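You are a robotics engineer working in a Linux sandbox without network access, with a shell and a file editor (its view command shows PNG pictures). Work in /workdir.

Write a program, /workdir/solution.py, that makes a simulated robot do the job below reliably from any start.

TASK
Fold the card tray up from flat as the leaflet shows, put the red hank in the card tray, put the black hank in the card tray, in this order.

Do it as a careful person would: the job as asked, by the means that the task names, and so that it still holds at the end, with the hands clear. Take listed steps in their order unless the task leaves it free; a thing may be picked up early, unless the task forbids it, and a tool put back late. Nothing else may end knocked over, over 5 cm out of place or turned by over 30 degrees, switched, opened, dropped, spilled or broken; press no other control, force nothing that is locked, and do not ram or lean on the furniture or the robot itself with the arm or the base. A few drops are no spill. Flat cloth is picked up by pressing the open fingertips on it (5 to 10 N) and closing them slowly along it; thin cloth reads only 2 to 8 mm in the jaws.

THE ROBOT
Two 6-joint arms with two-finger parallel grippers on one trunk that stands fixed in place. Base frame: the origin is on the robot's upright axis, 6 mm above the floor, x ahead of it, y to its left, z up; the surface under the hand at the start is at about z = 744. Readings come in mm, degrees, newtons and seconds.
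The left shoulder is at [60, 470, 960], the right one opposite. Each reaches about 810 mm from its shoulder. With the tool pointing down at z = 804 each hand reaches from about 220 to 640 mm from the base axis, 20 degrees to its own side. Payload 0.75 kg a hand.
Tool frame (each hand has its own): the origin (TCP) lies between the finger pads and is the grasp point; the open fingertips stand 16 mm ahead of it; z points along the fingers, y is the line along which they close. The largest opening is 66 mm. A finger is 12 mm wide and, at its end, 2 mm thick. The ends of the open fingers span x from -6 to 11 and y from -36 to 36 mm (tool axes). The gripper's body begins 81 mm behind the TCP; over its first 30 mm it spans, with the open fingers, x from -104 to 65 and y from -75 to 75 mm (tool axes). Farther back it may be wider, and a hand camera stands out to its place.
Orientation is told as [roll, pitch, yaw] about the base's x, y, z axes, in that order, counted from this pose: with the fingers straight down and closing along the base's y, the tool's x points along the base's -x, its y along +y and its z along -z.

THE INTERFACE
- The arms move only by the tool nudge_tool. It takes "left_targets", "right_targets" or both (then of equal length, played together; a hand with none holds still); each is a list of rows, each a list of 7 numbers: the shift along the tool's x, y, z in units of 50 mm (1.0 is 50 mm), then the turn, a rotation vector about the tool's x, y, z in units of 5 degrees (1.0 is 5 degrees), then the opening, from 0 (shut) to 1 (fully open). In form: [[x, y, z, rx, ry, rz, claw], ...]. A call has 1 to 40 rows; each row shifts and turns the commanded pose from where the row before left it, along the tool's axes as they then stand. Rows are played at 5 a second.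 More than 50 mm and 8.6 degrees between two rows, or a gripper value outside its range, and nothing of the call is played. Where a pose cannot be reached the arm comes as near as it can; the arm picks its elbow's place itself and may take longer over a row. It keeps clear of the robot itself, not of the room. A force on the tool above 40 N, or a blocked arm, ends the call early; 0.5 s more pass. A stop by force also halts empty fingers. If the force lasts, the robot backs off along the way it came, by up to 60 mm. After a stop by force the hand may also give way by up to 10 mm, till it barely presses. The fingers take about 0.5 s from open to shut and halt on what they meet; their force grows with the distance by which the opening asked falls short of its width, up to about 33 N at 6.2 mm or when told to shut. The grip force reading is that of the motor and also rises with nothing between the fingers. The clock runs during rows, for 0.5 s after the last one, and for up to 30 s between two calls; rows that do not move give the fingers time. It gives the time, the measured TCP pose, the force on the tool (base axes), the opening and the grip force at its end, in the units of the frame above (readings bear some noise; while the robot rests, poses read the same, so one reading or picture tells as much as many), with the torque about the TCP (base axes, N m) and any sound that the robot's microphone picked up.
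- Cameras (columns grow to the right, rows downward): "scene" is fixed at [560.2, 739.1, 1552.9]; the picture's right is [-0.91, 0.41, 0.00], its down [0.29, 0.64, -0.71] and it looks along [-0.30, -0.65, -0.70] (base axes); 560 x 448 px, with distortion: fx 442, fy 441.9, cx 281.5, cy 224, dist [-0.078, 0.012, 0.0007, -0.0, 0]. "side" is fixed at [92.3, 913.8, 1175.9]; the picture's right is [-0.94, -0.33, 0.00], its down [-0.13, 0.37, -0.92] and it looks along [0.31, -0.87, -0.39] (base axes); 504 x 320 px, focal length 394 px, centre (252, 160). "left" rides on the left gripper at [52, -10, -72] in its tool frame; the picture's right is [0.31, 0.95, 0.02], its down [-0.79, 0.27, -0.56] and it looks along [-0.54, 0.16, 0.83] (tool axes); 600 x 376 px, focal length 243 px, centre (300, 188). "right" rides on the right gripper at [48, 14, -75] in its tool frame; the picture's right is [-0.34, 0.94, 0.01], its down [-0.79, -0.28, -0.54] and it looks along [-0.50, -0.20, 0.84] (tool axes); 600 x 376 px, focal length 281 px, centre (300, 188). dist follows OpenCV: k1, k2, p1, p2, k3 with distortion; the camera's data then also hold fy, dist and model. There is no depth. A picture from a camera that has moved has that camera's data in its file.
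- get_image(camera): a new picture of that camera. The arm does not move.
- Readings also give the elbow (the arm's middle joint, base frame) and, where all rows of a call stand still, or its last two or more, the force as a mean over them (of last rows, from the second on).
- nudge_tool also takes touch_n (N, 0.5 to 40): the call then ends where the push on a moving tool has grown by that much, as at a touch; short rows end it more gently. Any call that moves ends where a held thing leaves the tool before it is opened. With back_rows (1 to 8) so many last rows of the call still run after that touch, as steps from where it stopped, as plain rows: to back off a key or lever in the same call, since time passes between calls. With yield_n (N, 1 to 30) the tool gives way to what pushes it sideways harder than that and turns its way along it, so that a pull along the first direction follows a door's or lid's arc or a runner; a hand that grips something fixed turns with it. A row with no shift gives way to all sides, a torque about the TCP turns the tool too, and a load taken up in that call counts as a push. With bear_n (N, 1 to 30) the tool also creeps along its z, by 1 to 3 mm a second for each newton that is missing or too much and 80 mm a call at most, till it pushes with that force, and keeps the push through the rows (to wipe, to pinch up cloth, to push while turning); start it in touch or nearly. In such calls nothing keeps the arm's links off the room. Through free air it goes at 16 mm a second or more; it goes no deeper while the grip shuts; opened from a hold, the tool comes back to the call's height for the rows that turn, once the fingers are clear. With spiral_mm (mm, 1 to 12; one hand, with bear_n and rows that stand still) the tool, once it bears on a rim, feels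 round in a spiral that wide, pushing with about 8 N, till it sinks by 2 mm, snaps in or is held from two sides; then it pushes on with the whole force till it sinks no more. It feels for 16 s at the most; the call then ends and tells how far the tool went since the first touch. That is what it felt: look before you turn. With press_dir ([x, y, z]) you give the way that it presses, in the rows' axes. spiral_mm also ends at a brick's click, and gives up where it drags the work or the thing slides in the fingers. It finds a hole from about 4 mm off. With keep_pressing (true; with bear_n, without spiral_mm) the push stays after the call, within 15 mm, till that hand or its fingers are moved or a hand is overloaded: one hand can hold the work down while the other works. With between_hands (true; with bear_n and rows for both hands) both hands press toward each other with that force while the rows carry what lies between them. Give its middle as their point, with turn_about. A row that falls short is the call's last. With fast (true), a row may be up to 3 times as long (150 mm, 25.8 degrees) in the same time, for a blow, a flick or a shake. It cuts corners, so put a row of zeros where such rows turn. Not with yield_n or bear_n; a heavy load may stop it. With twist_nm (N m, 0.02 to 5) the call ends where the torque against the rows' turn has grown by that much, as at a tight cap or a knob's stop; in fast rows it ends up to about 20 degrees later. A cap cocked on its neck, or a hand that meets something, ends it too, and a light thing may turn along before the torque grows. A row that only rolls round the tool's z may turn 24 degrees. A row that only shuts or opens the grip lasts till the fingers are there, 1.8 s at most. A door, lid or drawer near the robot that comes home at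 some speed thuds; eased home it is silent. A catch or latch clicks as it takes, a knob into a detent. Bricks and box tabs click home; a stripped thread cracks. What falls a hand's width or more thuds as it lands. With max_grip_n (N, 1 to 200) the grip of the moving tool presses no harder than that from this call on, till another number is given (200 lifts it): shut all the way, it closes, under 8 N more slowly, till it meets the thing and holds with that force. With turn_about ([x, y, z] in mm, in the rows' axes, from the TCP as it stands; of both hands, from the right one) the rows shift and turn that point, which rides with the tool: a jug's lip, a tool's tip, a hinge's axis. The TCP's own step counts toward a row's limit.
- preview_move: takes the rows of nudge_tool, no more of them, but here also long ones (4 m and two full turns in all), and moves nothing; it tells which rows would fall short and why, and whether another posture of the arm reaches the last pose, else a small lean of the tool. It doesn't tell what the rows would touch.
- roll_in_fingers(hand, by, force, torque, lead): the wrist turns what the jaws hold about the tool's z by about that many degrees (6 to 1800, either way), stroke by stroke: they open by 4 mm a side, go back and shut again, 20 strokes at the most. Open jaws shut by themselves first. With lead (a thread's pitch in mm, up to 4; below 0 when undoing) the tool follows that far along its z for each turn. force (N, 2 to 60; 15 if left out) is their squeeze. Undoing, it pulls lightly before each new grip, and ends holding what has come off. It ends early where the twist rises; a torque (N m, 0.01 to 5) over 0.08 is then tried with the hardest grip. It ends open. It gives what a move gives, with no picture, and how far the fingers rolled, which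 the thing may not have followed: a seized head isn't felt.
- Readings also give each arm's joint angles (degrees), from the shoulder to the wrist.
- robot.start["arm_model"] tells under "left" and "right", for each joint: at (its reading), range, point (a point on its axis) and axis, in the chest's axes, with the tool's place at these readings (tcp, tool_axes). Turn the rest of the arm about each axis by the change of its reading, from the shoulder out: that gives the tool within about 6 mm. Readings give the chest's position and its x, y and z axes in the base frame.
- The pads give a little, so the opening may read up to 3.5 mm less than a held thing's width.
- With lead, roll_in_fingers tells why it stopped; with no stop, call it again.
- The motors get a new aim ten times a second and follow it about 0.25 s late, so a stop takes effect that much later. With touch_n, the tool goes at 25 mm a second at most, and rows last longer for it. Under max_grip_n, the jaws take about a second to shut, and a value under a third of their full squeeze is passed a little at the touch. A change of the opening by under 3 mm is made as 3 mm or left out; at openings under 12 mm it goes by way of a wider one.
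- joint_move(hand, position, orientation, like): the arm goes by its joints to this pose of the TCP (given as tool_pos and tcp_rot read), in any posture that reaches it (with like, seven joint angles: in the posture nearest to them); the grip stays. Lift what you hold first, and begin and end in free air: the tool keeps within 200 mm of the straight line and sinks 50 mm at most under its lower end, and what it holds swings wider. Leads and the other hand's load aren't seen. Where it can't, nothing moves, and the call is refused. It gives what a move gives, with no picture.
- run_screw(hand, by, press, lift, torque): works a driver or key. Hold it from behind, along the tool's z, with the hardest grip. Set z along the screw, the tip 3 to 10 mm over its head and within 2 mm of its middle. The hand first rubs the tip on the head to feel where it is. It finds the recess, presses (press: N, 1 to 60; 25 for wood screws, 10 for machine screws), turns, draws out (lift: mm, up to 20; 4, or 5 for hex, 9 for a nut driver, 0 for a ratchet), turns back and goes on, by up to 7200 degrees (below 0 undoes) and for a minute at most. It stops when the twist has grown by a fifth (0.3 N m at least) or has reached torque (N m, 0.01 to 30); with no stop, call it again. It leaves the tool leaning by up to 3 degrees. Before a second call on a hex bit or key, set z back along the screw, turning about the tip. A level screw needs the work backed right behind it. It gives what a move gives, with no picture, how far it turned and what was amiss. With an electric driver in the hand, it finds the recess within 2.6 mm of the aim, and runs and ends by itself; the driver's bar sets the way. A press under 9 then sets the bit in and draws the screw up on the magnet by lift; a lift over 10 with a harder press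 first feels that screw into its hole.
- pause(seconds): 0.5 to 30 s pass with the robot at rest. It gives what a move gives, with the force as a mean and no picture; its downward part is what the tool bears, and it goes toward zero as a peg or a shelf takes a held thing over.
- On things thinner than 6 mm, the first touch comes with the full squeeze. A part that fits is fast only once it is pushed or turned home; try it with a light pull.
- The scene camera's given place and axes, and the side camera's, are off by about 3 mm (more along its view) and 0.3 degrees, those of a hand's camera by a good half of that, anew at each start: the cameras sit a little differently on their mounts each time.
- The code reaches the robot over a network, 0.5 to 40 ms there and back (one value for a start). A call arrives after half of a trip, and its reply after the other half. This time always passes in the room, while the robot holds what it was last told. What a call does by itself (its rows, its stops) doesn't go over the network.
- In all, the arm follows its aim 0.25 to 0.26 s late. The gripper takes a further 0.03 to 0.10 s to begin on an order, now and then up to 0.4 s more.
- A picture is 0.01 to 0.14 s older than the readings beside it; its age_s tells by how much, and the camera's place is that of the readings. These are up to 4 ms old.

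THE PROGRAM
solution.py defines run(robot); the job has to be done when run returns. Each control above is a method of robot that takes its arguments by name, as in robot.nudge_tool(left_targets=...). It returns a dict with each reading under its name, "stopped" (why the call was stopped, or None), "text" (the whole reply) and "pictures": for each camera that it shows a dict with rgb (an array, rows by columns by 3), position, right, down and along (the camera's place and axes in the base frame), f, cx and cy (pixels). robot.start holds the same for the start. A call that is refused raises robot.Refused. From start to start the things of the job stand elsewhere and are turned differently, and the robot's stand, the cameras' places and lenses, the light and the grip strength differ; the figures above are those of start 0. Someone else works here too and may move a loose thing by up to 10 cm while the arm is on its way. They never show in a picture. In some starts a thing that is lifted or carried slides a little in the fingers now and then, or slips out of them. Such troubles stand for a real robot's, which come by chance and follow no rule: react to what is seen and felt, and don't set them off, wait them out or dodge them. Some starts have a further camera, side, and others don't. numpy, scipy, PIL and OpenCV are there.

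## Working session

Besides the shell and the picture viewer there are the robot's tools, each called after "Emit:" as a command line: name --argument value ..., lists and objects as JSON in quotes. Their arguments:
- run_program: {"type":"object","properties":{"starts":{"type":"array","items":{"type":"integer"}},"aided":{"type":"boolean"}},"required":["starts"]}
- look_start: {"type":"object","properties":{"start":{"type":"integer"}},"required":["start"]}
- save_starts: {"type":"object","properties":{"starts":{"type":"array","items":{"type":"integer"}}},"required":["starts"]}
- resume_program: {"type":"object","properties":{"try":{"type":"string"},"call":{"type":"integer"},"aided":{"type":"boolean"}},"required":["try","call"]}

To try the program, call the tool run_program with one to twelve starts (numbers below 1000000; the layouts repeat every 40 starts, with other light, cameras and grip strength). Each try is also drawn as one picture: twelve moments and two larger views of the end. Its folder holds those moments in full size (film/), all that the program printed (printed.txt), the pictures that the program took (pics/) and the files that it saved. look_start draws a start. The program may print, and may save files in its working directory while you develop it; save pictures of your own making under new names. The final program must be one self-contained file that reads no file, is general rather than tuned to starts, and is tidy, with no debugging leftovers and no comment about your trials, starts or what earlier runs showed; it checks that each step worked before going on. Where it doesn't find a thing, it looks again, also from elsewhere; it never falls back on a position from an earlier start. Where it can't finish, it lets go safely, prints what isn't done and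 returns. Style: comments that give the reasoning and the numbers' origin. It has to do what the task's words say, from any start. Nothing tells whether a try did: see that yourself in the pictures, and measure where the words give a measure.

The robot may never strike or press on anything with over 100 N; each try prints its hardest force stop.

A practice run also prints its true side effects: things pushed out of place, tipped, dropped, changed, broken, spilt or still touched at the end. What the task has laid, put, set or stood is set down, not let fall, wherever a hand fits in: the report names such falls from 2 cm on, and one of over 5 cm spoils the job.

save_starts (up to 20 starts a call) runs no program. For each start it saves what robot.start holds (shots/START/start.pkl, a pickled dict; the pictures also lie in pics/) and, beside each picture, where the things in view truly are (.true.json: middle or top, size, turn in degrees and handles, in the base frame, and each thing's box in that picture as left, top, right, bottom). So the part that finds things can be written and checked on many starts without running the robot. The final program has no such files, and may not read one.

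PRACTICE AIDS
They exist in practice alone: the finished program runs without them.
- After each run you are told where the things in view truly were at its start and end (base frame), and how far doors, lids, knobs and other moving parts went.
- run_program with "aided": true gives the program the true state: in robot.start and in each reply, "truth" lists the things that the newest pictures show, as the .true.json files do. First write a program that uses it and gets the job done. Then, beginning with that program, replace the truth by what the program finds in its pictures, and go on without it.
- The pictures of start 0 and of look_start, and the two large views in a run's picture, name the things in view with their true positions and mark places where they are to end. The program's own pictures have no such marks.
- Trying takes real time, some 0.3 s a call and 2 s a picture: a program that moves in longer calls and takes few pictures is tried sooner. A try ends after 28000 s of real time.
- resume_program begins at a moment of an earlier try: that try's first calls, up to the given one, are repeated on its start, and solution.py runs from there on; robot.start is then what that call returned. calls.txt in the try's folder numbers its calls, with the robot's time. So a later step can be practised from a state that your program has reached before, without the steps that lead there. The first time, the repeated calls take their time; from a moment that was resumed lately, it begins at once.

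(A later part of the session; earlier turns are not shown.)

```bash
cd /workdir && cat src/h_fold.py
```

```text
# ---------------------------------------------------------------- folding
# A crease that is held for some seconds keeps about 0.6 of its angle, and none goes past 140 degrees. So walls
# and ears are overbent to 140 and then stand at nearly 85 by themselves.

WALL_UP, EAR_IN, FLAP_UP, END_SHUT = 68, 58, 28, 76  # the least angles at which the next step works
HOLD_FORCE = 22  # with it the tray withstands a push of about 11 N


class Folder(Eyes):
    """Folds the tray as the leaflet shows: long walls, ears, end flaps up, end flaps over and in."""

    def __init__(self, robot):
        super().__init__(robot)
        self.locked = set()  # the ends whose tabs have clicked home
        self.seated = Counter()  # how often each end has been pressed down
        self.in_vain = Counter()  # how often a hand has failed to lift a long wall, by (side, end)

    def go(self, end, pose, rows, step, **options):
        """Move a hand through the poses that a pose function gives for each row of arguments."""
        self.move({HAND_AT[end]: [pose(self.x, end, *row) for row in rows]}, step, **options)

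    def stand_by(self, *ends):
        self.travel({HAND_AT[end]: standing_by(self.x, end) for end in ends}, self.level())

    def approach(self, end, pose, *row):
        """Hover over a pose and look from there: someone may have moved the tray meanwhile."""
        self.travel({HAND_AT[end]: pose(self.x, end, *row)}, self.level())
        if self.look() > 25:
            raise Failed('the tray has moved')

    def make_room(self, needs, options):
        """Choose how to do a step, the earlier option the rather, and draw the tray to where there is room for it."""
        hanks = list(self.hanks.values())
        places, cost = free_places(self.x, self.footprint, hanks)
        grips = [(end, side) for side in SIGNS for end in SIGNS if self.x[WALL[side]] > WALL_UP]

        def worth(needs):  # 4 mm of room are needed, and up to 15 are welcome
            mm = room(self.x, needs, places, hanks)
            return np.minimum(mm - 4, 0) + 0.2 * np.minimum(mm, 15)

        ways = np.array([worth(lambda x: needs(x, *option)) - 0.1 * k for k, option in enumerate(options)])
        best = 0
        if grips:
            handles = np.array([worth(lambda x: [(end, pinching(x, end, side, 44))]) for end, side in grips])
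            handles = np.minimum(handles, handles[:, :1])
            score = ways.max(0) + 0.25 * worth(reach_needs) * (len(self.locked) < 2) - cost
            score[1:] += np.minimum(handles.max(0), 0)[1:] - 3
            best = score.argmax()
            if best:
                self.draw(*grips[handles[:, best].argmax()], places[best])
        return options[ways[:, best].argmax()]

    def pinch(self, end, side):
        self.go(end, pinching, [(side, 44, -15), (side, 44, 10), (side, 20)] + [(side, 0)] * 4, 10)
        if not 0.8 < self.opening(HAND_AT[end]) < 6:
            raise Failed('the long wall is not between the fingers')

    def unpinch(self, end, side):
        self.ease(HAND_AT[end])
        self.go(end, pinching, [(side, 30), (side, 30), (side, 40, -20)], 10)

    def draw(self, end, side, place):
        """Draw the tray over the table by a standing wall."""
        self.stand_by(-end)
        self.approach(end, pinching, side, 44)
        self.pinch(end, side)
        self.x[PLACE] = place
        self.go(end, pinching, [(side, 0)], 8)
        self.unpinch(end, side)
        self.stand_by(end)
        self.look()

    def holds(self, hand):
        return hand + '_still pressing with' in self.reply and self.force(hand)[2] > HOLD_FORCE / 2

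    def hold(self, end, across, along, lean=25, brace=0.0):
        """Press the card down with shut fingers, and lean against a coming push with `brace` N across the tray."""
        hand = HAND_AT[end]
        if self.holds(hand) and np.linalg.norm(to_tray(self.x, self.tip(hand)) - (across, along, 0)) < 20:
            return
        if end * (along - to_tray(self.x, self.tip(HAND_AT[-end]))[1]) < 130 or self.holds(HAND_AT[-end]):
            self.stand_by(-end)
        self.approach(end, holding, across, along, lean)
        self.go(end, holding, [(across, along, lean)], 12)
        way = self.give(hand) @ -UP
        self.bear(hand, -HOLD_FORCE * UP, way, 0 * UP, 8)
        self.bear(hand, -HOLD_FORCE * UP, way, self.sideways(hand, rot_z(self.x[2])[:, 0] * brace), 8,
                  keep_pressing=True)
        if not self.holds(hand) or to_tray(self.x, self.tip(hand))[2] > 12:
            raise Failed('the tray is not held down')

    def most_push(self, end, along):
        """The hardest push (N) across the tray that a hand can give, `along` mm from the middle toward it."""
        return MOST_TWIST / max(1, abs(end * to_tray(self.x, shoulder(HAND_AT[end]))[1] - along))

    def raise_wall(self, *sides):
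        def drawbacks(side, end, along):  # a push straight along the arm slips most often
            way = unit((prising(self.x, end, side, end * along)[0] - shoulder(HAND_AT[end]))[:2])
            return self.in_vain[side, end], abs(way @ rot_z(self.x[2])[:2, 0]) > 0.9, self.most_push(end, along) < 16

        options = [(side, end, along) for side in sides for along in (45, 70, 15, -15, -45, -75) for end in SIGNS]
        side, end, along = self.make_room(wall_needs, sorted(options, key=lambda option: drawbacks(*option)))
        for push in (14, 14, 16, 18, 18, None):
            if self.x[WALL[side]] < 20 or self.unsure:
                self.hold(-end, -25 * side, end * (along - 32), brace=7 * side)
                self.approach(end, prising, side, end * along, 14)
            if self.x[WALL[side]] >= 20:  # a fingertip fits behind the edge
                break
            if not push:
                self.in_vain[side, end] += self.x[WALL[side]] < 6
                raise Failed('the edge of the long wall would not lift')
            self.prise(end, side, end * along, min(push, self.most_push(end, along)))
        self.hold(-end, -10 * side, end * (along - 80), brace=3 * side)
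        self.sweep(end, side, end * along)
        self.stand_by(end)
        self.look()

    def prise(self, end, side, along, push):
        """Lift a wall's edge by friction: push it toward its crease, and carry it up along its arc.

        A finger cannot get under card that lies flat. The first lift breaks the stiff crease; the wall then
        rests at some degrees, and the next lift has a better hold and goes higher.
        """
        hand, finger, height, start = HAND_AT[end], end * side, self.x[SIZE[2]], max(0, self.x[WALL[side]])
        push, goal = (push, 24) if start < 4 else (push / 2, 50)

        def way(angle):
            return rot_z(self.x[2]) @ outward(side, angle)

        def press(angle, by):
            # The waist's share of the push is set by its lead; the robot keeps up the share along the arm.
            force = 3.5 * way(angle + 90) - push * way(angle)  # some 3.5 N bend the crease
            by, radial = by + self.sideways(hand, force), np.cross(self.across(hand), UP)
            if abs(force @ radial) > 0.3 * push:
                self.bear(hand, 0.85 * force, radial * (force @ radial), by, 5)
            else:
                self.shift(hand, by, 5)

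        self.go(end, prising, [(side, along, 14, 8)], 12)
        self.go(end, prising, [(side, along, 7, 3)], 4)
        self.go(end, prising, [(side, along, 2, 1), (side, along, 0, -1)], 3)
        edge = self.tip(hand, finger)
        self.expect(WALL[side], start)
        self.shift(hand, self.give(hand) @ (-2 * UP - 3 * way(0)), 4)
        self.shift(hand, self.sideways(hand, -0.7 * push * way(0)), 6)
        press(0, 0 * UP)
        crease, angle = self.tip(hand, finger) - height * way(start), start
        for _ in range(18 if (edge - self.tip(hand, finger)) @ way(0) < 18 else 0):
            press(angle + 3, (5 if angle < 20 else 8) * way(angle + 93))
            arm = self.tip(hand, finger) - crease
            angle = np.degrees(np.arctan2(arm[2], arm @ way(0)))
            if arm @ way(angle) < 0.8 * height or self.force(hand)[2] < -12:  # slipped over the edge, or caught
                break
            if angle > goal:
                self.wait(4)
                self.expect(WALL[side], 0.55 * angle)
                self.shift(hand, self.sideways(hand, 0 * UP) + 12 * way(0) - 5 * UP, 12)
                break
        self.move({hand: [shifted(self.pose(hand), 12 * way(angle) + 5 * UP)]}, 5)

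    def sweep(self, end, side, along):
        """Overbend a long wall whose edge is off the table."""
        start = min(self.x[WALL[side]], 80)
        self.approach(end, sweeping, side, along, start, 10)
        self.go(end, sweeping, [(side, along, start, 10)], 12)
        self.go(end, sweeping, [(side, along, start), (side, along, start + 12)], 6)
        self.expect(WALL[side], 83)
        for ear in (EAR[side, -1], EAR[side, 1]):
            self.x[ear], self.drift[ear] = -6, 4  # they meet the flaps, and are bent back a little
        for angle in (*np.arange(start + 26, 110, 17), 120, 135, 141, 142):
            self.go(end, sweeping, [(side, along, angle)], 5, firm=True)
        self.wait(8)
        self.go(end, sweeping, [(side, along, 110), (side, along, 80, 8)], 8)

    def turn_ear(self, end, side):
        """Turn an ear in between the fingers. Merely pushed, it would fold its wall instead."""
        hand, height = HAND_AT[end], self.x[SIZE[2]]
        self.make_room(ear_needs, [(end,)])
        self.hold(-end, *flap_hold(self.x, -end))
        start = np.clip(self.x[EAR[side, end]], 0, 90)
        self.approach(end, straddling, side, start, 48)
        self.expect(EAR[side, end], start)
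        self.go(end, straddling, [(side, start, 48, height + 15), (side, start, 48, height - 10), (side, start, 20)]
                + [(side, angle, 6) for angle in start + np.arange(0, 46, 15)], 10)
        self.go(end, straddling, [(side, angle, 6) for angle in np.linspace(start + 45, 120, 6)[1:]], 10)
        self.go(end, straddling, [(side, 135, 6)], 8)
        self.go(end, straddling, [(side, 142, 0)] * 3, 8)
        if self.opening(hand) > 0.8:
            self.expect(EAR[side, end], 82)
            self.wait(5)
        self.go(end, straddling, [(side, 140, 14), (side, 135, 14), (side, 120, 18), (side, 100, 24), (side, 85, 30),
                                  (side, 85, 30, height + 25), (side, 85, FULL_GAP, height + 50)], 12)
        self.look()

    def raise_flap(self, end):
        """One hand rolls the tray up by a long wall, so that a finger of the other gets under the flap's hem."""
        hand, other = HAND_AT[end], HAND_AT[-end]
        side = self.make_room(flap_needs, [(end, side) for side in SIGNS])[1]
        self.travel({hand: wedging(self.x, end, side, -15, 4)}, self.level())
        self.approach(-end, pinching, side, 44)
        self.pinch(-end, side)
        self.go(end, wedging, [(side, -15, 4)], 12)
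        self.x[WALL[side]] = 86
        self.expect(OUTER[end], 40)
        self.go(-end, pinching, [(side, 0, 25, roll) for roll in (0, 8, 16)], 8)
        self.go(end, wedging, [(side, 16, 5)], 8)
        self.go(-end, pinching, [(side, 0, 25, roll) for roll in (8, 0)], 8)
        self.shift(other, self.give(other) @ UP * -16, 5)
        self.go(end, wedging, [(side, 22, angle) for angle in range(12, 93, 10)], 8)
        self.wait(5)
        self.go(end, wedging, [(side, 22, 70), (side, 22, 55), (side, 22, 42), (side, -25, 42)], 10)
        self.unpinch(-end, side)
        self.stand_by(end)
        self.look()

    def close_end(self, end):
        """Roll the flap over the ears and lock it. An end stays upright only once its tabs are in their slots."""
        height, stood = self.x[SIZE[2]], self.x[OUTER[end]] > END_SHUT
        self.make_room(tuck_needs, [(end,)])
        self.hold(-end, *floor_hold(self.x, -end))
        if stood:
            self.approach(end, squeezing, height + 10, 50, 8)
            self.go(end, squeezing, [(height + 10, 50, 8), (20, 46, 4)], 8)
        else:
            for side in () if self.locked else SIGNS:  # a locked end keeps both long walls upright
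                self.right_wall(end, side)
            self.roll_over(end)
        self.squeeze(end)
        self.stand_by(end)
        self.look()
        if self.x[OUTER[end]] > END_SHUT:
            self.x[[TOP[end], INNER[end]]] = 89  # inside the tray they do not show in its outline
            self.seat(end)
            self.seated[end] += 1
            if self.clicks or self.seated[end] > 3:  # still upright after so many goes, its clicks went unheard
                self.locked.add(end)
                self.clicks = 0
                creases = [OUTER[end], TOP[end], INNER[end], EAR[-1, end], EAR[1, end], *WALL.values()]
                self.x[creases], self.drift[creases] = 89, 0

    def right_wall(self, end, side):
        """Push a long wall upright. The ear of a wall that leans out sticks up, and jams the inner wall."""
        self.approach(end, righting, side, 22)
        self.go(end, righting, [(side, 12 + self.x[SIZE[2]] * cos(self.x[WALL[side]]))], 12)
        self.go(end, righting, [(side, 0)], 5)
        self.go(end, righting, [(side, 0)] * 2, 5, firm=True)
        self.wait(2)
        self.go(end, righting, [(side, 14)], 5)

    def roll_over(self, end):
        outer, curl = self.x[OUTER[end]], self.x[TOP[end]] + self.x[INNER[end]]
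        curled = curl > 75  # it has been rolled over before, and has sprung open
        # The fingertip stays 12 mm inside the hem, and twice as far while the flap's angle is uncertain.
        most = min(42, self.x[SIZE[2]] - 15)
        first = most if curled else self.x[SIZE[2]] - 26
        entry = outer, outer - 98 + curl, first, curled, 38
        self.approach(end, tucking, *entry)
        self.go(end, tucking, [entry], 12)
        for crease in (OUTER[end], TOP[end], INNER[end]):
            self.expect(crease, 50)
        self.go(end, tucking, [(a, a - 85 + curl, first, curled) for a in np.linspace(outer + 3, 86, 4)], 10)
        # The finger slides toward the crease as it pushes, so that the ears are pressed down, not inward. Close
        # to it, the push bends the top's first crease fully, which later lets the tabs sink into their slots.
        for outer, bent, along in ((90, 20, first + 5), (90, 45, 42), (89, 65, 41), (85, 80, 38), (85, 95, 34),
                                   (85, 110, 28), (86, 122, 20), (87, 135, 14), (88, 150, 17)):
            if bent > curl:
                self.go(end, tucking, [(outer, bent, min(along, most), bent > 70)], 6)
            if np.linalg.norm(self.force(HAND_AT[end])) > 28:
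                raise Failed('the inner wall jams')
        self.wait(3)
        self.go(end, tucking, [(88, 145, 30, True), (89, 150, self.x[SIZE[2]] - 12, True)], 6)

    def squeeze(self, end):
        hand = HAND_AT[end]
        # The tabs scrape over the floor for the last 20 degrees, and only slide if the fingers rise meanwhile.
        for row in ((20, 24), (22, 19), (24, 14), (25, 10), (25, 0), (25, 0)):
            self.go(end, squeezing, [row], 1)
        thickness = self.opening(hand)
        if thickness < 2 * PLY:  # the inner wall is not between the fingers
            self.x[[TOP[end], INNER[end]]] = 0
        else:
            self.stroke(end, thickness)
        self.ease(hand)
        self.open(hand, 18)
        self.go(end, squeezing, [(25, 18, 2), (self.x[SIZE[2]] + 20, 24, 4)], 8)

    def stroke(self, end, thickness):
        """A light grip, stroking down, draws the tabs into their slots. A tight one clamps the inner wall fast."""
        hand = HAND_AT[end]
        self.go(end, squeezing, [(25, 0)], 1, max_grip_n=8)
        if self.opening(hand) < thickness + 0.3:  # the fingers have not eased, so they take hold anew
            self.open(hand, 12)
            self.go(end, squeezing, [(25, 0)] * 6, 10, max_grip_n=8)
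        for up in (21, 17, 13, 9):
            if self.clicks < 2 and self.force(hand)[2] < 22:  # a stroke adds up to 15 N
                self.go(end, squeezing, [(up, 0)], 1, max_grip_n=8)
        if self.opening(hand) < 3 * PLY:
            self.expect(OUTER[end], 88)

    def seat(self, end):
        """Press on a closed end, so that its tabs go fully into their slots; harder if they have not clicked."""
        hand = HAND_AT[end]
        self.stand_by(-end)
        self.approach(end, seating, 12)
        self.go(end, seating, [(12,), (5,)], 6)
        for force in (12, 18, 25):
            self.bear(hand, -force * UP, self.give(hand) @ -UP, 0 * UP, 14)
            if self.clicks >= 2:
                break
        self.stand_by(end)
```

```bash
cd /workdir && cat src/i_pack.py; cat dev/trace.py
```

```text
# ---------------------------------------------------------------- the whole job

class Packer(Folder):
    """Folds the tray and lays the hanks in it."""

    def __init__(self, robot):
        super().__init__(robot)
        self.packed = {}  # colour -> where that hank lies in the tray (tray axes)

    def in_tray(self, colour):
        """Note a hank as packed if it was last seen with both ends inside the walls."""
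        middle, heading = self.hanks[colour]
        ends = to_tray(self.x, vec(*middle, 0) + np.outer(SIGNS, 52 * rot_z(heading)[:, 0]))
        if (abs(ends[:, :2]) < self.x[SIZE][1::-1] / 2 - 10).all():
            self.packed[colour] = ends.mean(0)
            del self.hanks[colour]
        return colour in self.packed

    def pack(self, colour):
        self.seek(colour)
        self.look()
        if self.in_tray(colour):
            return
        end = 1 if self.hanks[colour][0][1] > 0 else -1
        sides = [-1 if place[0] > 0 else 1 for place in self.packed.values()] or [1, -1]
        side = self.make_room(hank_needs, [(end, side) for side in sides])[1]
        self.park(HAND_AT[-end])
        self.pick(end, colour)
        self.lay(end, side, colour)
        self.seek(colour)
        self.look()
        if not self.in_tray(colour):
            raise Failed(f'the {colour} hank does not lie inside the walls')

    def pick(self, end, colour):
        hand = HAND_AT[end]

        def grip():
            poses = [grasping(self.x, end, self.hanks[colour], spin, lean)
                     for lean in range(0, 41, 10) for spin in (0, 180)]
            # Upright if that is in reach, with the hand's bulkier side away from the leaflet, and turning little.
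            facing = unit(self.footprint.mean(0) + (280, 0) - self.hanks[colour][0]) + 0.3 * self.pose(hand)[1][:2, 0]
            return max(poses, key=lambda pose: min(25, room(self.x, lambda x: [(end, pose)], np.zeros((1, 3)), [])[0])
                       - 100 * pose[1][2, 2] + pose[1][:2, 0] @ facing)

        for _ in range(3):  # a last look from just above it; the camera looks backward
            before, pose = self.hanks[colour][0], lifted(grip(), self.level())
            self.travel({hand: reachable(hand, shifted(pose, 30 * pose[1][:, 0]))}, self.level())
            if not self.spot(colour, self.shoot(hand)):
                raise Failed(f'the {colour} hank is not where it was seen')
            if np.linalg.norm(self.hanks[colour][0] - before) < 20:
                break
        pose = grip()
        self.travel({hand: pose}, self.level())
        self.move({hand: [lifted(pose, self.x[3] + 45)]}, 12)
        self.move({hand: [pose]}, 6, touch_n=8)
        self.open(hand, 0)
        if not 25 < self.opening(hand) < 60 or self.tip(hand)[2] > self.x[3] + 22:
            self.open(hand, FULL_GAP)
            raise Failed(f'the {colour} hank is not between the fingers')

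    def lay(self, end, side, colour):
        """Lower the hank till it touches, and let go only below the walls' tops."""
        hand, width = HAND_AT[end], self.opening(HAND_AT[end])
        for _ in range(4):  # it is carried 10 mm higher, as it may slide down between the fingers
            self.travel({hand: laying(self.x, end, side, width)[:2] + (0,)}, self.level() + 10, carrying=True)
            if self.look() > 8:
                continue
            goal = laying(self.x, end, side, width)[:2] + (0,)
            self.move({hand: [lifted(goal, self.level())]}, 10, carrying=True)
            for touch in (6, 8, 10):  # the first touches may be no more than a brush against the wall
                if self.pose(hand)[0][2] > goal[0][2] + touch - 3:
                    self.move({hand: [goal]}, 5, carrying=True, touch_n=touch)
            if to_tray(self.x, self.tip(hand))[2] < self.x[SIZE[2]] - 6:
                self.open(hand, width + 10)
                self.hanks[colour] = self.tip(hand)[:2], self.x[2] + 90
                return self.back_out(hand)
        raise Failed(f'the {colour} hank does not go into the tray')

    def back_out(self, hand):
        """Out along the fingers: they taper, so that way they catch on nothing."""
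        pose = self.pose(hand)
        rise = np.clip(self.level() - self.tip(hand)[2], 0, 60)
        self.move({hand: [shifted(pose, pose[1][:, 2] * rise / min(pose[1][2, 2], -0.7))]}, 10)

    def let_go(self):
        """After a mishap: stop pushing, set down what is carried, and take the hands off the work."""
        for hand in sorted(SIDE, key=self.holds):
            with suppress(Failed, self.robot.Refused):
                self.ease(hand)
                if self.carries(hand):
                    drop = self.tip(hand)[2] - self.x[3] - 6
                    self.move({hand: [shifted(self.pose(hand), -drop * UP)]}, 5, touch_n=8)
                if self.opening(hand) > self.gap[hand] + 0.8:
                    self.open(hand, self.opening(hand) + 14)
                self.back_out(hand)
            with suppress(Failed, self.robot.Refused):
                self.stand_by(SIDE[hand])

    def to_do(self):
        """The steps that are left, by what was last seen, in the leaflet's and the task's order."""
        x, steps = self.x, []
        if self.footprint is None:
            steps.append(('find the blank', self.survey, ()))
        flat = [side for side in SIGNS if x[WALL[side]] < WALL_UP]
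        if flat:
            begun = [side for side in flat if x[WALL[side]] > 4]
            steps.append((f'raise {len(flat)} long wall(s)', self.raise_wall, begun or flat))
        ends = [end for end in (1, -1) if end not in self.locked]
        steps += [(f'turn in the {HAND_AT[end]} {name} ear', self.turn_ear, (end, side)) for end in ends
                  for side, name in ((-1, 'front'), (1, 'back')) if x[EAR[side, end]] < EAR_IN and x[OUTER[end]] < 15]
        steps += [(f'raise the {HAND_AT[end]} flap', self.raise_flap, (end,)) for end in ends if x[OUTER[end]] < FLAP_UP]
        steps += [(f'close the {HAND_AT[end]} end', self.close_end, (end,)) for end in reversed(ends)]
        return steps + [(f'put the {colour} hank in', self.pack, (colour,))
                        for colour in ('red', 'black') if colour not in self.packed]

    def work(self):
        """Do the first step that is left, over and over. Each ends with a look, so one that failed comes again."""
        tries, upset = Counter(), False
        while self.to_do() and tries[self.to_do()[0][0]] < 6:
            tries[self.to_do()[0][0]] += 1
            try:
                if upset and self.footprint is not None:
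                    self.take_stock()
                upset = False
                _, step, arguments = self.to_do()[0]
                step(*arguments)
            except (Failed, self.robot.Refused) as why:
                print(f'While trying to {self.to_do()[0][0]}: {why}')
                upset = True
                self.let_go()
        if self.to_do():
            self.let_go()
            print('Not done: ' + '; '.join(what for what, _, _ in self.to_do()))
        with suppress(Failed, self.robot.Refused):
            self.park()


def run(robot):
    Packer(robot).work()

# ======== dev harness (logs only)
import builtins,pickle,time,traceback
np.set_printoptions(precision=0,suppress=True,linewidth=200)
_out=open('out.txt','w'); _t0=time.time()
def print(*a): builtins.print(*a,file=_out,flush=True)
def I(v): return '['+' '.join(f'{a:.0f}' for a in np.ravel(v))+']'
SH={'front wall':('F',7),'back wall':('B',8),'left front ear':('lf',10),'left back ear':('lb',12),'right front ear':('rf',9),'right back ear':('rb',11),'left outer wall':('Lo',16),'left wall top':('Lt',17),'left inner wall':('Li',18),'right outer wall':('Ro',13),'right wall top':('Rt',14),'right inner wall':('Ri',15)}
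class Spy:
    def __init__(s,robot):
        s.robot=robot; s.Refused=robot.Refused; s.start=robot.start; s.T={}; s.log=[]; s.n=N0; s.take(s.start); s.last={}
    def take(s,r):
        for t in r.pop('truth',[]): s.T[t['name']]=t
        if 'left_tool_pos' in r: s.r={k:v for k,v in r.items() if k not in('pictures','truth','text','arm_model')}
    def __getattr__(s,name):
        def f(**kw):
            r=getattr(s.robot,name)(**kw); s.n+=1; s.take(r)
            if name=='get_image':
                p=dict(r['pictures'][kw['camera']]); p['png']=cv2.imencode('.png',p.pop('rgb'))[1]
                s.log.append(dict(cam=kw['camera'],pic=p,r=s.r,T=dict(s.T),n=s.n,x=s.w.x.copy()))
            else:
                ex=[l for l in r['text'].split('\n') if not l.startswith(('time','left_','right_','chest','left joints','right joints','truth','stops so far')) and 'as much as was asked' not in l]
                if ex: print('   >>',s.n,[e.replace('approached as far as the arm can','')[:150] for e in ex])
            return r
        return f
    def state(s,full=False):
        if 'card tray' not in s.T: return ''
        c=s.T['card tray']; now={v:round(s.T['card tray '+k]['now']) for k,(v,i) in SH.items() if 'card tray '+k in s.T}
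        now['|']=f"{c['centre'][0]:.0f},{c['centre'][1]:.0f} y{(c['yaw']+180)%180-90:.0f}"+(f" t{c['tilt']}" if c['tilt'] else '')
        o=' '.join(f'{k}{v}' for k,v in now.items() if (v if full else v!=s.last.get(k,0))); s.last=now
        return o
class Traced(Packer):
    def note(s,tag,h): print(f' {s.robot.n} {h[0]} {tag}',I(to_tray(s.x,s.tip(h))),'f'+I(s.force(h)@rot_z(s.x[2])),f'g{s.opening(h):.1f}',s.robot.state())
    def go(s,end,pose,rows,step,**k):
        try: Packer.go(s,end,pose,rows,step,**k)
        finally: g=pose(s.x,end,*rows[-1]); s.note(pose.__name__[:5]+I(rows[-1])+' e'+I((s.pose(HAND_AT[end])[0]-g[0])@rot_z(s.x[2])),HAND_AT[end])
    def shift(s,h,by,rows,**k):
        try: Packer.shift(s,h,by,rows,**k)
        finally: s.note('bear' if 'bear_n' in k else 'shift',h)
    def fitted(s,shots,x):
        r=Packer.fitted(s,shots,x); s.fits.append(round(r[1],2)); return r
    def look(s):
        s.fits=[]
        try: return Packer.look(s)
        finally: print(f'look {s.robot.n}',s.fits,I(s.x[:3]),' '.join(f'{v}{s.x[i]:.0f}' for v,i in SH.values() if abs(s.x[i])>.5),' TRUE',s.robot.state(True))
    def spot(s,c,shots):
        r=Packer.spot(s,c,shots); t=s.robot.T.get(c+' hank')
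        print('spot',s.robot.n,c,r and (I(s.hanks[c][0]),round(s.hanks[c][1])%180),t and (I(t['centre']),t['yaw']%180,t['tilt'])); return r
    def make_room(s,needs,options):
        r=Packer.make_room(s,needs,options); print('room',needs.__name__,r,I(room(s.x,lambda x:needs(x,*r),s.x[None,PLACE],list(s.hanks.values())))); return r
def _wrap(name):
    def f(s,*a):
        if name in _TOP: SNAPS[s.robot.n]=pickle.dumps({k:v for k,v in s.__dict__.items() if k not in('robot','reply')})
        print(f"== {name}{I(np.hstack(a)) if a and name not in('pack','pick') else a} call {s.robot.n} t={s.reply['time']:.0f} real={time.time()-_t0:.0f}")
        if name==STOP: raise KeyboardInterrupt
        getattr(Packer,name)(s,*a)
        if name=='survey': print('   ',s.x[:7].round(1).tolist(),s.x[43:].round(1).tolist(),s.robot.T.get('card tray'))
    setattr(Traced,name,f)
_TOP=('survey','raise_wall','turn_ear','raise_flap','close_end','pack'); SNAPS={}
for _n in _TOP+('draw','prise','sweep','pick','let_go'): _wrap(_n)
def run(robot):
    spy=Spy(robot); spy.start.setdefault('pictures',{})
    try:
        w=spy.w=Traced(spy)
        if SNAP: w.__dict__.update(pickle.loads(SNAP))
        experiment(w) if 'experiment' in globals() else w.work()
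        print(f"END call {spy.n} t={w.reply['time']:.0f} real={time.time()-_t0:.0f}",spy.state(True))
    except KeyboardInterrupt: pass
    except Exception: print(traceback.format_exc())
    finally: pickle.dump(dict(log=spy.log),open('log.pkl','wb')); pickle.dump(SNAPS,open('snaps.pkl','wb'))
```

```bash
cd /workdir && ls runs/059* | head -20; f=$(ls -d runs/059*/*186* 2>/dev/null | head -1); echo $f; cat o.sh s.sh
```

```text
runs/059_start124:
calls.txt
film
film.png
log.pkl
out.txt
pics
printed.txt
snaps.pkl
solution.py

runs/059_start169:
calls.txt
film
film.png
log.pkl
out.txt
pics
printed.txt
snaps.pkl

#!/bin/bash
# o.sh [-v] [run...] : compact log
v=0; [ "$1" = -v ] && { v=1; shift; }
for d in ${@:-$(ls /workdir/runs | tail -1)}; do f=$(ls -d /workdir/runs/$d* | head -1)/out.txt
if [ $v = 1 ]; then sed -E 's/^(look [0-9]+ \[[^]]*\] \[[^]]*\]).*\|/\1 |/' $f | cut -c1-150; else grep -v '^ [0-9]' $f | cut -c1-170; fi; done
#!/bin/bash
# s.sh RUNPREFIX : one-paragraph summary per start
for d in /workdir/runs/$1*; do python3 - $d <<'PY'
import sys,re
o=[]
for l in open(sys.argv[1]+'/out.txt'):
    l=l.rstrip()
    if l.startswith('=='):
        n=re.match(r'== (\w+)',l).group(1); c=re.search(r'call (\d+)',l).group(1)
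        o.append({'survey':'S','raise_wall':'W'+c,'prise':'p','sweep':'s','draw':'d','turn_ear':'E'+c,'raise_flap':'F'+c,'close_end':'C'+c,'pack':'P'+c,'pick':'k','let_go':''}[n])
    elif l.startswith('While'): o.append('<'+l.split(': ',1)[1][:70]+'>')
    elif '>>' in l and 'held thing' not in l and 'touch' not in l and 'passed its' not in l: o.append('*'*l.count('click') if 'click' in l else '{'+l[6:90]+'}')
    elif l.startswith(('END','Not','Trace')) or 'Error' in l: o.append('\n   '+l[:130])
print(sys.argv[1].split('_')[-1],' '.join(o))
PY
done
```

```bash
cd /workdir && awk '/== close_end.* call 428/,/== pack/' runs/059_start186/out.txt | cut -c1-170 | head -90
```

```text
== close_end[1] call 428 t=724 real=855
room tuck_needs (1,) [44]
look 432 [0.95] [348 -25 3] F89 B89 lf84 lb85 rf89 rb89 Lo46 Ro89 Rt89 Ri89  TRUE F87 B87 lf84 lb84 rf90 rb90 Lo44 Lt1 Li1 Ro90 Rt83 Ri96 |354,-26 y3
 433 r holdi[-33 -45 20] e[1 -0 0] [-31 -45 6] f[1 -0 1] g0.0 
 434 r bear [-33 -46 4] f[1 -3 24] g0.0 
 435 r bear [-33 -46 4] f[-1 1 21] g0.0 
look 439 [0.95] [350 -25 3] F89 B89 lf84 lb85 rf89 rb89 Lo45 Ro89 Rt89 Ri89  TRUE F87 B87 lf84 lb84 rf90 rb90 Lo44 Lt1 Li1 Ro90 Rt83 Ri96 |354,-26 y3
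 440 l tucki[46 -52 30 0 38] e[1 -0 -3] [11 240 46] f[0 -0 2] g59.9 F88
 441 l tucki[86 1 30 0] e[2 2 1] [12 140 80] f[-3 3 1] g59.6 B88 lf89 lb89 Lo85 Lt3 Li2
 442 l tucki[90 20 35 0] e[1 2 0] [11 123 83] f[-3 4 0] g59.6 lf90 lb90 Lo90 Lt9 Li7
 443 l tucki[90 45 41 0] e[3 1 0] [13 104 80] f[-2 5 2] g59.2 Lt27 Li13
 444 l tucki[89 65 41 0] e[2 -2 2] [12 92 70] f[-1 4 2] g59.6 Lt44
 445 l tucki[85 80 38 1] e[-4 -3 2] [6 88 58] f[2 -0 4] g51.1 Lt58 Li12
 446 l tucki[85 95 34 1] e[-4 -4 0] [6 89 52] f[-3 2 4] g44.0 Lt73
 447 l tucki[85 110 28 1] e[-3 -2 0] [7 93 48] f[-4 3 3] g35.1 Lo88 Lt90 Li11
 448 l tucki[86 122 20 1] e[-2 -2 1] [8 97 48] f[0 -6 3] g27.8 lf89 lb89 Lo87 Lt96 Li8
 449 l tucki[87 135 14 1] e[-2 -1 2] [8 100 49] f[-1 -3 3] g21.8 Li10
   >> 450 ['stopped in row 4 (left hand): the held thing left the tool; the commanded pose is now the measured one']
 451 l tucki[88 150 17 1] e[1 0 -0] [11 101 44] f[2 -2 3] g18.9 lf90 lb90 Lo88 Li49
 453 l tucki[89 150 44 1] e[-0 -1 4] [10 92 26] f[-1 1 2] g32.6 Lt97 Li48
 454 l squee[20 24] e[-2 -1 -1] [8 96 19] f[1 -3 3] g25.5 Lo90 Lt99 Li60
 455 l squee[22 19] e[-3 -2 -3] [7 97 19] f[1 -5 -8] g22.2 Lo89 Lt97 Li63 |353,-25 y3
 456 l squee[24 14] e[-3 -1 -3] [7 101 21] f[5 -10 -8] g15.2 Lt75 Li95
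 457 l squee[25 10] e[-4 -0 -3] [5 103 22] f[3 -10 -8] g11.1 Lo90 Lt70 Li108 |352,-25 y4
 458 l squee[25 0] e[-2 -1 2] [8 103 28] f[-0 -5 -9] g8.5 Li110 |354,-25 y3 t1
 459 l squee[25 0] e[-1 -1 2] [8 103 27] f[-1 -7 -8] g8.5 
 460 l squee[25 0] e[1 -1 1] [11 102 26] f[-1 -6 -7] g8.5 |355,-26 y2 t1
   >> 461 ['stopped in row 1 (right hand): the force on the tool passed its limit at 40 N (the readings are from after the stop); the commanded pose is now the me']
 461 l shift [13 104 27] f[-1 2 -0] g11.5 Lt76 Li103 |355,-25 y2
While trying to close the left end: stopped in row 1 (right hand): the force on the tool passed its limit at 40 N (the readings are from after the stop); the commanded po
== let_go() call 461 t=773 real=940
look 469 [0.93] [352 -24 2] F89 B89 lf86 lb86 rf89 rb89 Lo86 Lt50 Li50 Ro89 Rt89 Ri89  TRUE F88 B88 lf90 lb90 rf90 rb90 Lo90 Lt77 Li102 Ro90 Rt83 Ri96 |355,-24 y2
spot 470 red False ('[533 211 764]', 83.0, 0)
spot 470 black ('[357 -521]', 18) ('[361 -522 764]', 22.0, 0)
== close_end[1] call 470 t=784 real=954
room tuck_needs (1,) [46]
look 474 [0.92] [351 -23 2] F89 B89 lf86 lb86 rf89 rb89 Lo89 Lt51 Li50 Ro89 Rt89 Ri89  TRUE F88 B88 lf90 lb90 rf90 rb90 Lo90 Lt77 Li102 Ro90 Rt83 Ri96 |355,-24 y2
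 475 r holdi[-33 -45 20] e[-1 -3 -1] [-33 -48 5] f[-0 -0 1] g0.0 
 476 r bear [-32 -47 4] f[1 -2 21] g0.0 
 477 r bear [-32 -47 4] f[-1 -2 24] g0.0 Lt78
look 481 [0.93] [352 -25 2] F89 B89 lf86 lb86 rf89 rb89 Lo89 Lt51 Li50 Ro89 Rt89 Ri89  TRUE F88 B88 lf90 lb90 rf90 rb90 Lo90 Lt78 Li101 Ro90 Rt83 Ri96 |355,-24 y2
 482 l squee[20 46 4] e[0 0 -0] [11 90 20] f[1 -0 1] g47.0 
 483 l squee[20 24] e[0 1 -3] [10 97 17] f[3 -3 -3] g24.1 Lt80 Li100
 484 l squee[22 19] e[-1 2 1] [9 101 23] f[1 -2 -1] g20.0 Li99
   >> 485 ['heard: click, click']
 485 l squee[24 14] e[-2 0 -1] [8 102 23] f[-1 2 -3] g14.4 F89 B89
 486 l squee[25 10] e[1 0 -1] [11 104 24] f[1 -1 -2] g10.0 |356,-24 y2
 487 l squee[25 0] e[1 1 -1] [11 104 25] f[1 0 0] g8.5 Lt81 Li100
 488 l squee[25 0] e[1 1 -1] [11 104 25] f[1 0 -2] g8.5 
 489 l squee[25 0] e[1 1 -0] [11 104 25] f[2 -0 -0] g8.9 
 490 l shift [9 100 28] f[3 -3 -1] g18.1 Li98
 491 l squee[76 24 4] e[-0 -1 1] [10 100 77] f[1 1 -1] g24.1 
look 495 [0.95] [352 -25 2] F89 B89 lf86 lb86 rf89 rb89 Lo87 Lt51 Li50 Ro89 Rt89 Ri89  TRUE F89 B89 lf90 lb90 rf90 rb90 Lo90 Lt81 Li98 Ro90 Rt83 Ri96 |356,-24 y2
 496 r shift [-34 -47 4] f[-3 -1 2] g0.0 
look 501 [0.91] [351 -24 1] F89 B89 lf86 lb86 rf89 rb89 Lo89 Lt89 Li89 Ro89 Rt89 Ri89  TRUE F89 B89 lf90 lb90 rf90 rb90 Lo90 Lt81 Li98 Ro90 Rt83 Ri96 |356,-24 y2
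 502 l seati[5] e[-0 -0 -1] [10 102 60] f[-0 -1 2] g0.0 
 503 l bear [10 100 59] f[-0 -1 12] g0.0 Lt83 Li96
 504 l shift [9 102 61] f[-2 4 0] g0.0 
== pack('red',) call 505 t=839 real=1031
```

```bash
cd /workdir && awk '/== close_end.* call 405/,/== close_end.* call 578/' runs/059_start175/out.txt | cut -c1-150 | grep -v "right\[" | head -130
```

```text
== close_end[-1] call 405 t=624 real=750
room tuck_needs (-1,) [36]
look 410 [0.99] [396 9 -1] F84 B80 lf84 lb85 rf87 rb86 Lo45 Ro47  TRUE F84 B80 lf82 lb80 rf82 rb82 Lo44 Lt1 Li1 Ro46 Rt1 Ri1 |400,10 y-1
 411 l holdi[-37 54 20] e[-2 1 -1] [-39 55 5] f[-1 -0 3] g0.0 
 412 l bear [-38 54 3] f[-2 4 22] g0.0 
 413 l bear [-38 54 3] f[-2 3 22] g0.0 
look 418 [0.95] [397 9 -1] F83 B81 lf84 lb85 rf87 rb86 Lo46 Ro47  TRUE F84 B80 lf82 lb80 rf82 rb82 Lo44 Lt1 Li1 Ro46 Rt1 Ri1 |400,10 y-1
look 428 [0.95] [397 9 -1] F85 B80 lf84 lb85 rf87 rb86 Lo46 Ro46  TRUE F86 B80 lf83 lb80 rf83 rb82 Lo44 Lt1 Li1 Ro45 Rt1 Ri1 |400,10 y-1
look 438 [0.95] [396 8 -1] F85 B86 lf84 lb85 rf87 rb86 Lo45 Ro46  TRUE F86 B85 lf83 lb82 rf83 rb83 Lo44 Lt1 Li1 Ro45 Rt1 Ri1 |400,10 y-1
 439 r tucki[46 -52 35 0 38] e[-0 1 -1] [10 -258 54] f[1 -0 1] g59.9 
 440 r tucki[86 1 35 0] e[1 -4 -0] [11 -155 88] f[-3 -3 0] g59.9 F83 B83 lf82 lb81 rf89 rb89 Ro84 Rt3 Ri3
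 441 r tucki[90 20 40 0] e[2 -1 -0] [12 -134 91] f[-4 -4 0] g59.7 rf90 rb90 Ro90 Rt9 Ri8
 442 r tucki[90 45 42 0] e[3 -3 1] [13 -118 85] f[-2 -5 2] g59.5 rf98 rb98 Ro91 Rt24 Ri13
 443 r tucki[89 65 41 0] e[3 -0 2] [13 -107 74] f[-1 -5 3] g59.7 B82 Rt42
 444 r tucki[85 80 38 1] e[-4 6 1] [7 -99 62] f[2 0 5] g51.3 B83 rf93 rb93 Rt58 Ri12
 445 r tucki[85 95 34 1] e[-4 4 1] [7 -101 57] f[-3 -2 3] g44.3 rf94 rb94 Rt71
 446 r tucki[85 110 28 1] e[-3 4 1] [7 -105 54] f[-4 -2 6] g34.8 F84 B84 lb82 Ro90 Rt83 Ri13
 447 r tucki[86 122 20 1] e[-2 2 1] [8 -110 52] f[0 5 3] g27.4 F86 B86 rf89 rb89 Lo43 Ro87 Rt94 Ri11 |401,10 y-1
   >> 448 ['stopped in row 2 (right hand): the held thing left the tool; the commanded pose is now the measured one']
 449 r tucki[87 135 14 1] e[-1 2 2] [9 -112 53] f[-7 -8 13] g19.9 lf83 lb83 rf90 rb91 Ro88 Rt98 Ri10
 450 r tucki[88 150 17 1] e[1 3 1] [11 -111 50] f[-5 -6 11] g18.8 F87 B87 lf84 lb84 rf93 rb93 Ro90 Rt100 Ri29
 452 r tucki[89 150 49 1] e[0 0 -5] [10 -104 18] f[-2 -3 5] g32.1 rf90 rb90 Rt99 Ri52
 453 r squee[20 24] e[-0 0 -3] [10 -109 17] f[7 8 -0] g24.9 Ro89 Rt98 Ri63
 454 r squee[22 19] e[-2 1 -5] [8 -110 17] f[4 7 -5] g23.2 Rt95 Ri67 |400,9 y-2
 455 r squee[24 14] e[-4 -1 -5] [6 -115 19] f[1 6 -7] g15.6 Rt74 Ri97 |399,8 y-2
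 456 r squee[25 10] e[-4 -0 -2] [6 -117 23] f[-1 2 -10] g12.2 Ro90 Rt70 Ri106 |399,8 y-2 t1
 457 r squee[25 0] e[-2 -1 -0] [8 -118 25] f[1 4 -8] g8.4 Ri110 |400,8 y-2 t1
 458 r squee[25 0] e[0 -1 2] [10 -117 27] f[-1 3 -8] g8.4 |401,9 y-1 t2
 459 r squee[25 0] e[2 0 2] [12 -116 28] f[3 4 -7] g8.7 |402,9 y-1 t2
 460 r shift [15 -117 31] f[2 5 -3] g12.0 Ri109 |402,9 y-1
 461 r squee[25 0] e[5 -0 6] [15 -116 31] f[4 4 0] g9.9 
 462 r squee[21 0] e[4 0 4] [15 -116 25] f[2 1 7] g10.1 
 463 r squee[17 0] e[3 0 3] [14 -116 20] f[1 -1 8] g10.1 
 464 r squee[13 0] e[2 0 1] [12 -116 14] f[1 -1 9] g10.3 
 465 r squee[9 0] e[1 -0 -1] [11 -116 8] f[3 1 6] g10.3 
 466 r shift [11 -116 8] f[-1 -1 0] g10.1 Rt69
 467 r shift [10 -117 8] f[-2 -2 1] g18.1 
 468 r squee[81 24 4] e[-0 -3 -4] [10 -116 77] f[0 1 -3] g24.1 
look 473 [0.95] [398 8 -1] F85 B87 lf84 lb85 rf86 rb86 Lo44 Ro89 Rt54 Ri50  TRUE F87 B87 lf84 lb84 rf90 rb90 Lo43 Lt1 Li1 Ro90 Rt69 Ri109 |402,9 y-1
 474 l shift [-40 58 3] f[-2 2 2] g0.0 Rt70
look 480 [0.99] [398 7 -1] F86 B87 lf84 lb86 rf86 rb86 Lo45 Ro89 Rt89 Ri89  TRUE F87 B87 lf84 lb84 rf90 rb90 Lo43 Lt1 Li1 Ro90 Rt70 Ri109 |402,9 y-1
 481 r seati[5] e[-1 0 -1] [9 -114 64] f[-0 -1 4] g0.0 
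 482 r bear [9 -114 64] f[-2 -2 12] g0.0 B86 lb83
 483 r bear [10 -114 64] f[1 -0 18] g0.0 Ri108
 484 r bear [10 -114 64] f[-1 -2 25] g0.0 
 485 r shift [9 -115 65] f[-3 -3 -0] g0.0 
== close_end[-1] call 486 t=750 real=910
room tuck_needs (-1,) [34]
look 491 [0.99] [398 8 -1] F85 B87 lf84 lb86 rf86 rb86 Lo44 Ro89 Rt89 Ri89  TRUE F87 B86 lf84 lb83 rf90 rb90 Lo43 Lt1 Li1 Ro90 Rt70 Ri108 |402,9 y-1
 492 l holdi[-37 54 20] e[1 2 -2] [-36 55 4] f[0 -1 1] g0.0 
 493 l bear [-36 55 3] f[1 0 19] g0.0 
 494 l bear [-36 55 3] f[-1 1 22] g0.0 
look 499 [0.95] [399 8 -1] F86 B88 lf84 lb86 rf86 rb85 Lo44 Ro89 Rt89 Ri89  TRUE F87 B86 lf84 lb83 rf90 rb90 Lo43 Lt1 Li1 Ro90 Rt70 Ri108 |402,9 y-1
 500 r squee[20 46 4] e[0 -1 -0] [10 -103 20] f[1 0 1] g46.9 
 501 r squee[20 24] e[1 -1 -3] [11 -110 17] f[2 2 -2] g23.9 
 502 r squee[22 19] e[-2 -3 -1] [8 -115 21] f[2 -0 -2] g18.1 
 503 r squee[24 14] e[-1 -0 -2] [9 -114 22] f[1 1 -3] g15.2 
 504 r squee[25 10] e[-1 1 -1] [9 -116 24] f[2 2 -0] g11.6 F86 lf83 Ri106
 505 r squee[25 0] e[1 -0 -2] [10 -117 23] f[4 3 -3] g8.4 Rt69 Ri111 |403,10 y-1
 506 r squee[25 0] e[1 -0 -2] [10 -117 23] f[5 4 -3] g8.4 
 507 r squee[25 0] e[1 -0 -2] [10 -117 23] f[5 4 -3] g8.4 
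 508 r shift [10 -116 31] f[0 2 -2] g11.6 Rt70 Ri107
 509 r squee[25 0] e[0 1 6] [10 -115 31] f[-2 -3 8] g10.1 Rt69 Ri109
 510 r squee[21 0] e[2 1 4] [12 -115 25] f[-4 -4 12] g10.4 
 511 r squee[17 0] e[4 1 2] [14 -115 19] f[-0 -2 11] g10.4 
 512 r squee[13 0] e[4 0 0] [14 -115 13] f[4 2 10] g10.1 Rt70
 513 r squee[9 0] e[3 1 2] [14 -115 11] f[1 -2 8] g10.1 Rt69
 514 r shift [13 -116 11] f[-2 -2 -0] g9.9 Ri110
 515 r shift [12 -116 11] f[-2 -2 1] g17.9 
 516 r squee[81 24 4] e[-2 -3 -2] [8 -116 78] f[0 1 -3] g23.8 
look 521 [0.96] [399 9 -1] F85 B87 lf84 lb86 rf86 rb86 Lo44 Ro89 Rt89 Ri89  TRUE F86 B86 lf83 lb83 rf90 rb90 Lo43 Lt1 Li1 Ro90 Rt69 Ri110 |403,10 y-1
 522 l shift [-38 57 3] f[-2 2 1] g0.0 Ri109
look 528 [0.98] [399 8 -0] F85 B87 lf84 lb86 rf86 rb86 Lo45 Ro89 Rt89 Ri89  TRUE F86 B86 lf83 lb83 rf90 rb90 Lo43 Lt1 Li1 Ro90 Rt69 Ri109 |403,10 y-1
 529 r seati[5] e[-0 -0 -1] [10 -115 65] f[0 1 2] g0.0 
 530 r bear [10 -115 64] f[-1 -2 14] g0.0 Rt70
 531 r bear [10 -115 64] f[1 -0 19] g0.0 
 532 r bear [10 -114 64] f[-1 -1 26] g0.0 Ri108
 533 r shift [10 -116 67] f[-2 -3 0] g0.0 Ri109
== close_end[-1] call 534 t=824 real=1032
room tuck_needs (-1,) [32]
look 539 [0.99] [399 9 -1] F85 B87 lf83 lb86 rf86 rb86 Lo44 Ro89 Rt89 Ri89  TRUE F86 B86 lf83 lb83 rf90 rb90 Lo43 Lt1 Li1 Ro90 Rt70 Ri109 |403,10 y-1
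 540 l holdi[-37 54 20] e[-0 1 -2] [-37 55 4] f[0 1 2] g0.0 
 541 l bear [-37 54 3] f[-0 3 22] g0.0 
 542 l bear [-37 54 3] f[-2 2 22] g0.0 
look 547 [0.96] [399 9 -1] F85 B87 lf83 lb86 rf86 rb86 Lo44 Ro89 Rt89 Ri89  TRUE F86 B86 lf83 lb83 rf90 rb90 Lo43 Lt1 Li1 Ro90 Rt70 Ri109 |403,10 y-1
 548 r squee[20 46 4] e[1 -0 -0] [11 -102 20] f[1 1 2] g46.7 
 549 r squee[20 24] e[1 -1 -2] [11 -110 18] f[4 4 -3] g23.9 
 550 r squee[22 19] e[1 -1 -1] [11 -112 21] f[3 5 -2] g18.1 
 551 r squee[24 14] e[1 -0 0] [10 -115 24] f[3 4 -3] g14.1 
 552 r squee[25 10] e[0 -1 -0] [10 -117 25] f[6 5 -4] g8.7 Rt71
 553 r squee[25 0] e[0 -1 -0] [10 -117 25] f[5 5 0] g8.7 
 554 r squee[25 0] e[0 -1 -0] [10 -117 25] f[6 4 0] g8.7 
 555 r squee[25 0] e[0 -1 -0] [10 -117 25] f[5 4 0] g8.7 
 556 r shift [7 -116 25] f[1 1 -2] g11.8 Rt76 Ri103
 557 r squee[25 0] e[-3 -1 -0] [7 -117 25] f[-0 -1 0] g8.6 Rt77
 558 r squee[21 0] e[-2 -0 3] [8 -116 24] f[-12 -12 11] g8.6 |403,10 y0
   >> 559 ['heard: click, click']
 559 r squee[17 0] e[0 1 5] [10 -116 23] f[-12 -12 16] g8.7 Rt80 Ri101 |404,10 y0
 560 r shift [11 -116 22] f[2 3 6] g8.6 
 561 r shift [8 -117 20] f[0 -0 -1] g17.7 F87 lf84 Rt79 Ri100
 562 r squee[81 24 4] e[2 2 4] [12 -111 84] f[1 -0 -3] g23.6 B87 lb84
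look 567 [0.96] [400 9 -0] F86 B88 lf83 lb86 rf86 rb85 Lo44 Ro89 Rt89 Ri89  TRUE F87 B87 lf84 lb84 rf90 rb90 Lo43 Lt1 Li1 Ro90 Rt79 Ri100 |404,10 y0
 568 l shift [-35 56 6] f[-3 2 1] g0.0 
look 574 [0.99] [401 8 -0] F86 B88 lf83 lb86 rf86 rb86 Lo45 Ro89 Rt89 Ri89  TRUE F87 B87 lf84 lb84 rf90 rb90 Lo43 Lt1 Li1 Ro90 Rt79 Ri100 |404,10 y0
 575 r seati[5] e[0 0 -1] [10 -114 64] f[-0 1 1] g0.0 
 576 r bear [10 -114 63] f[1 1 13] g0.0 Rt83 Ri96
 577 r shift [11 -113 67] f[-3 -3 0] g0.0 
== close_end[1] call 578 t=889 real=1126
```

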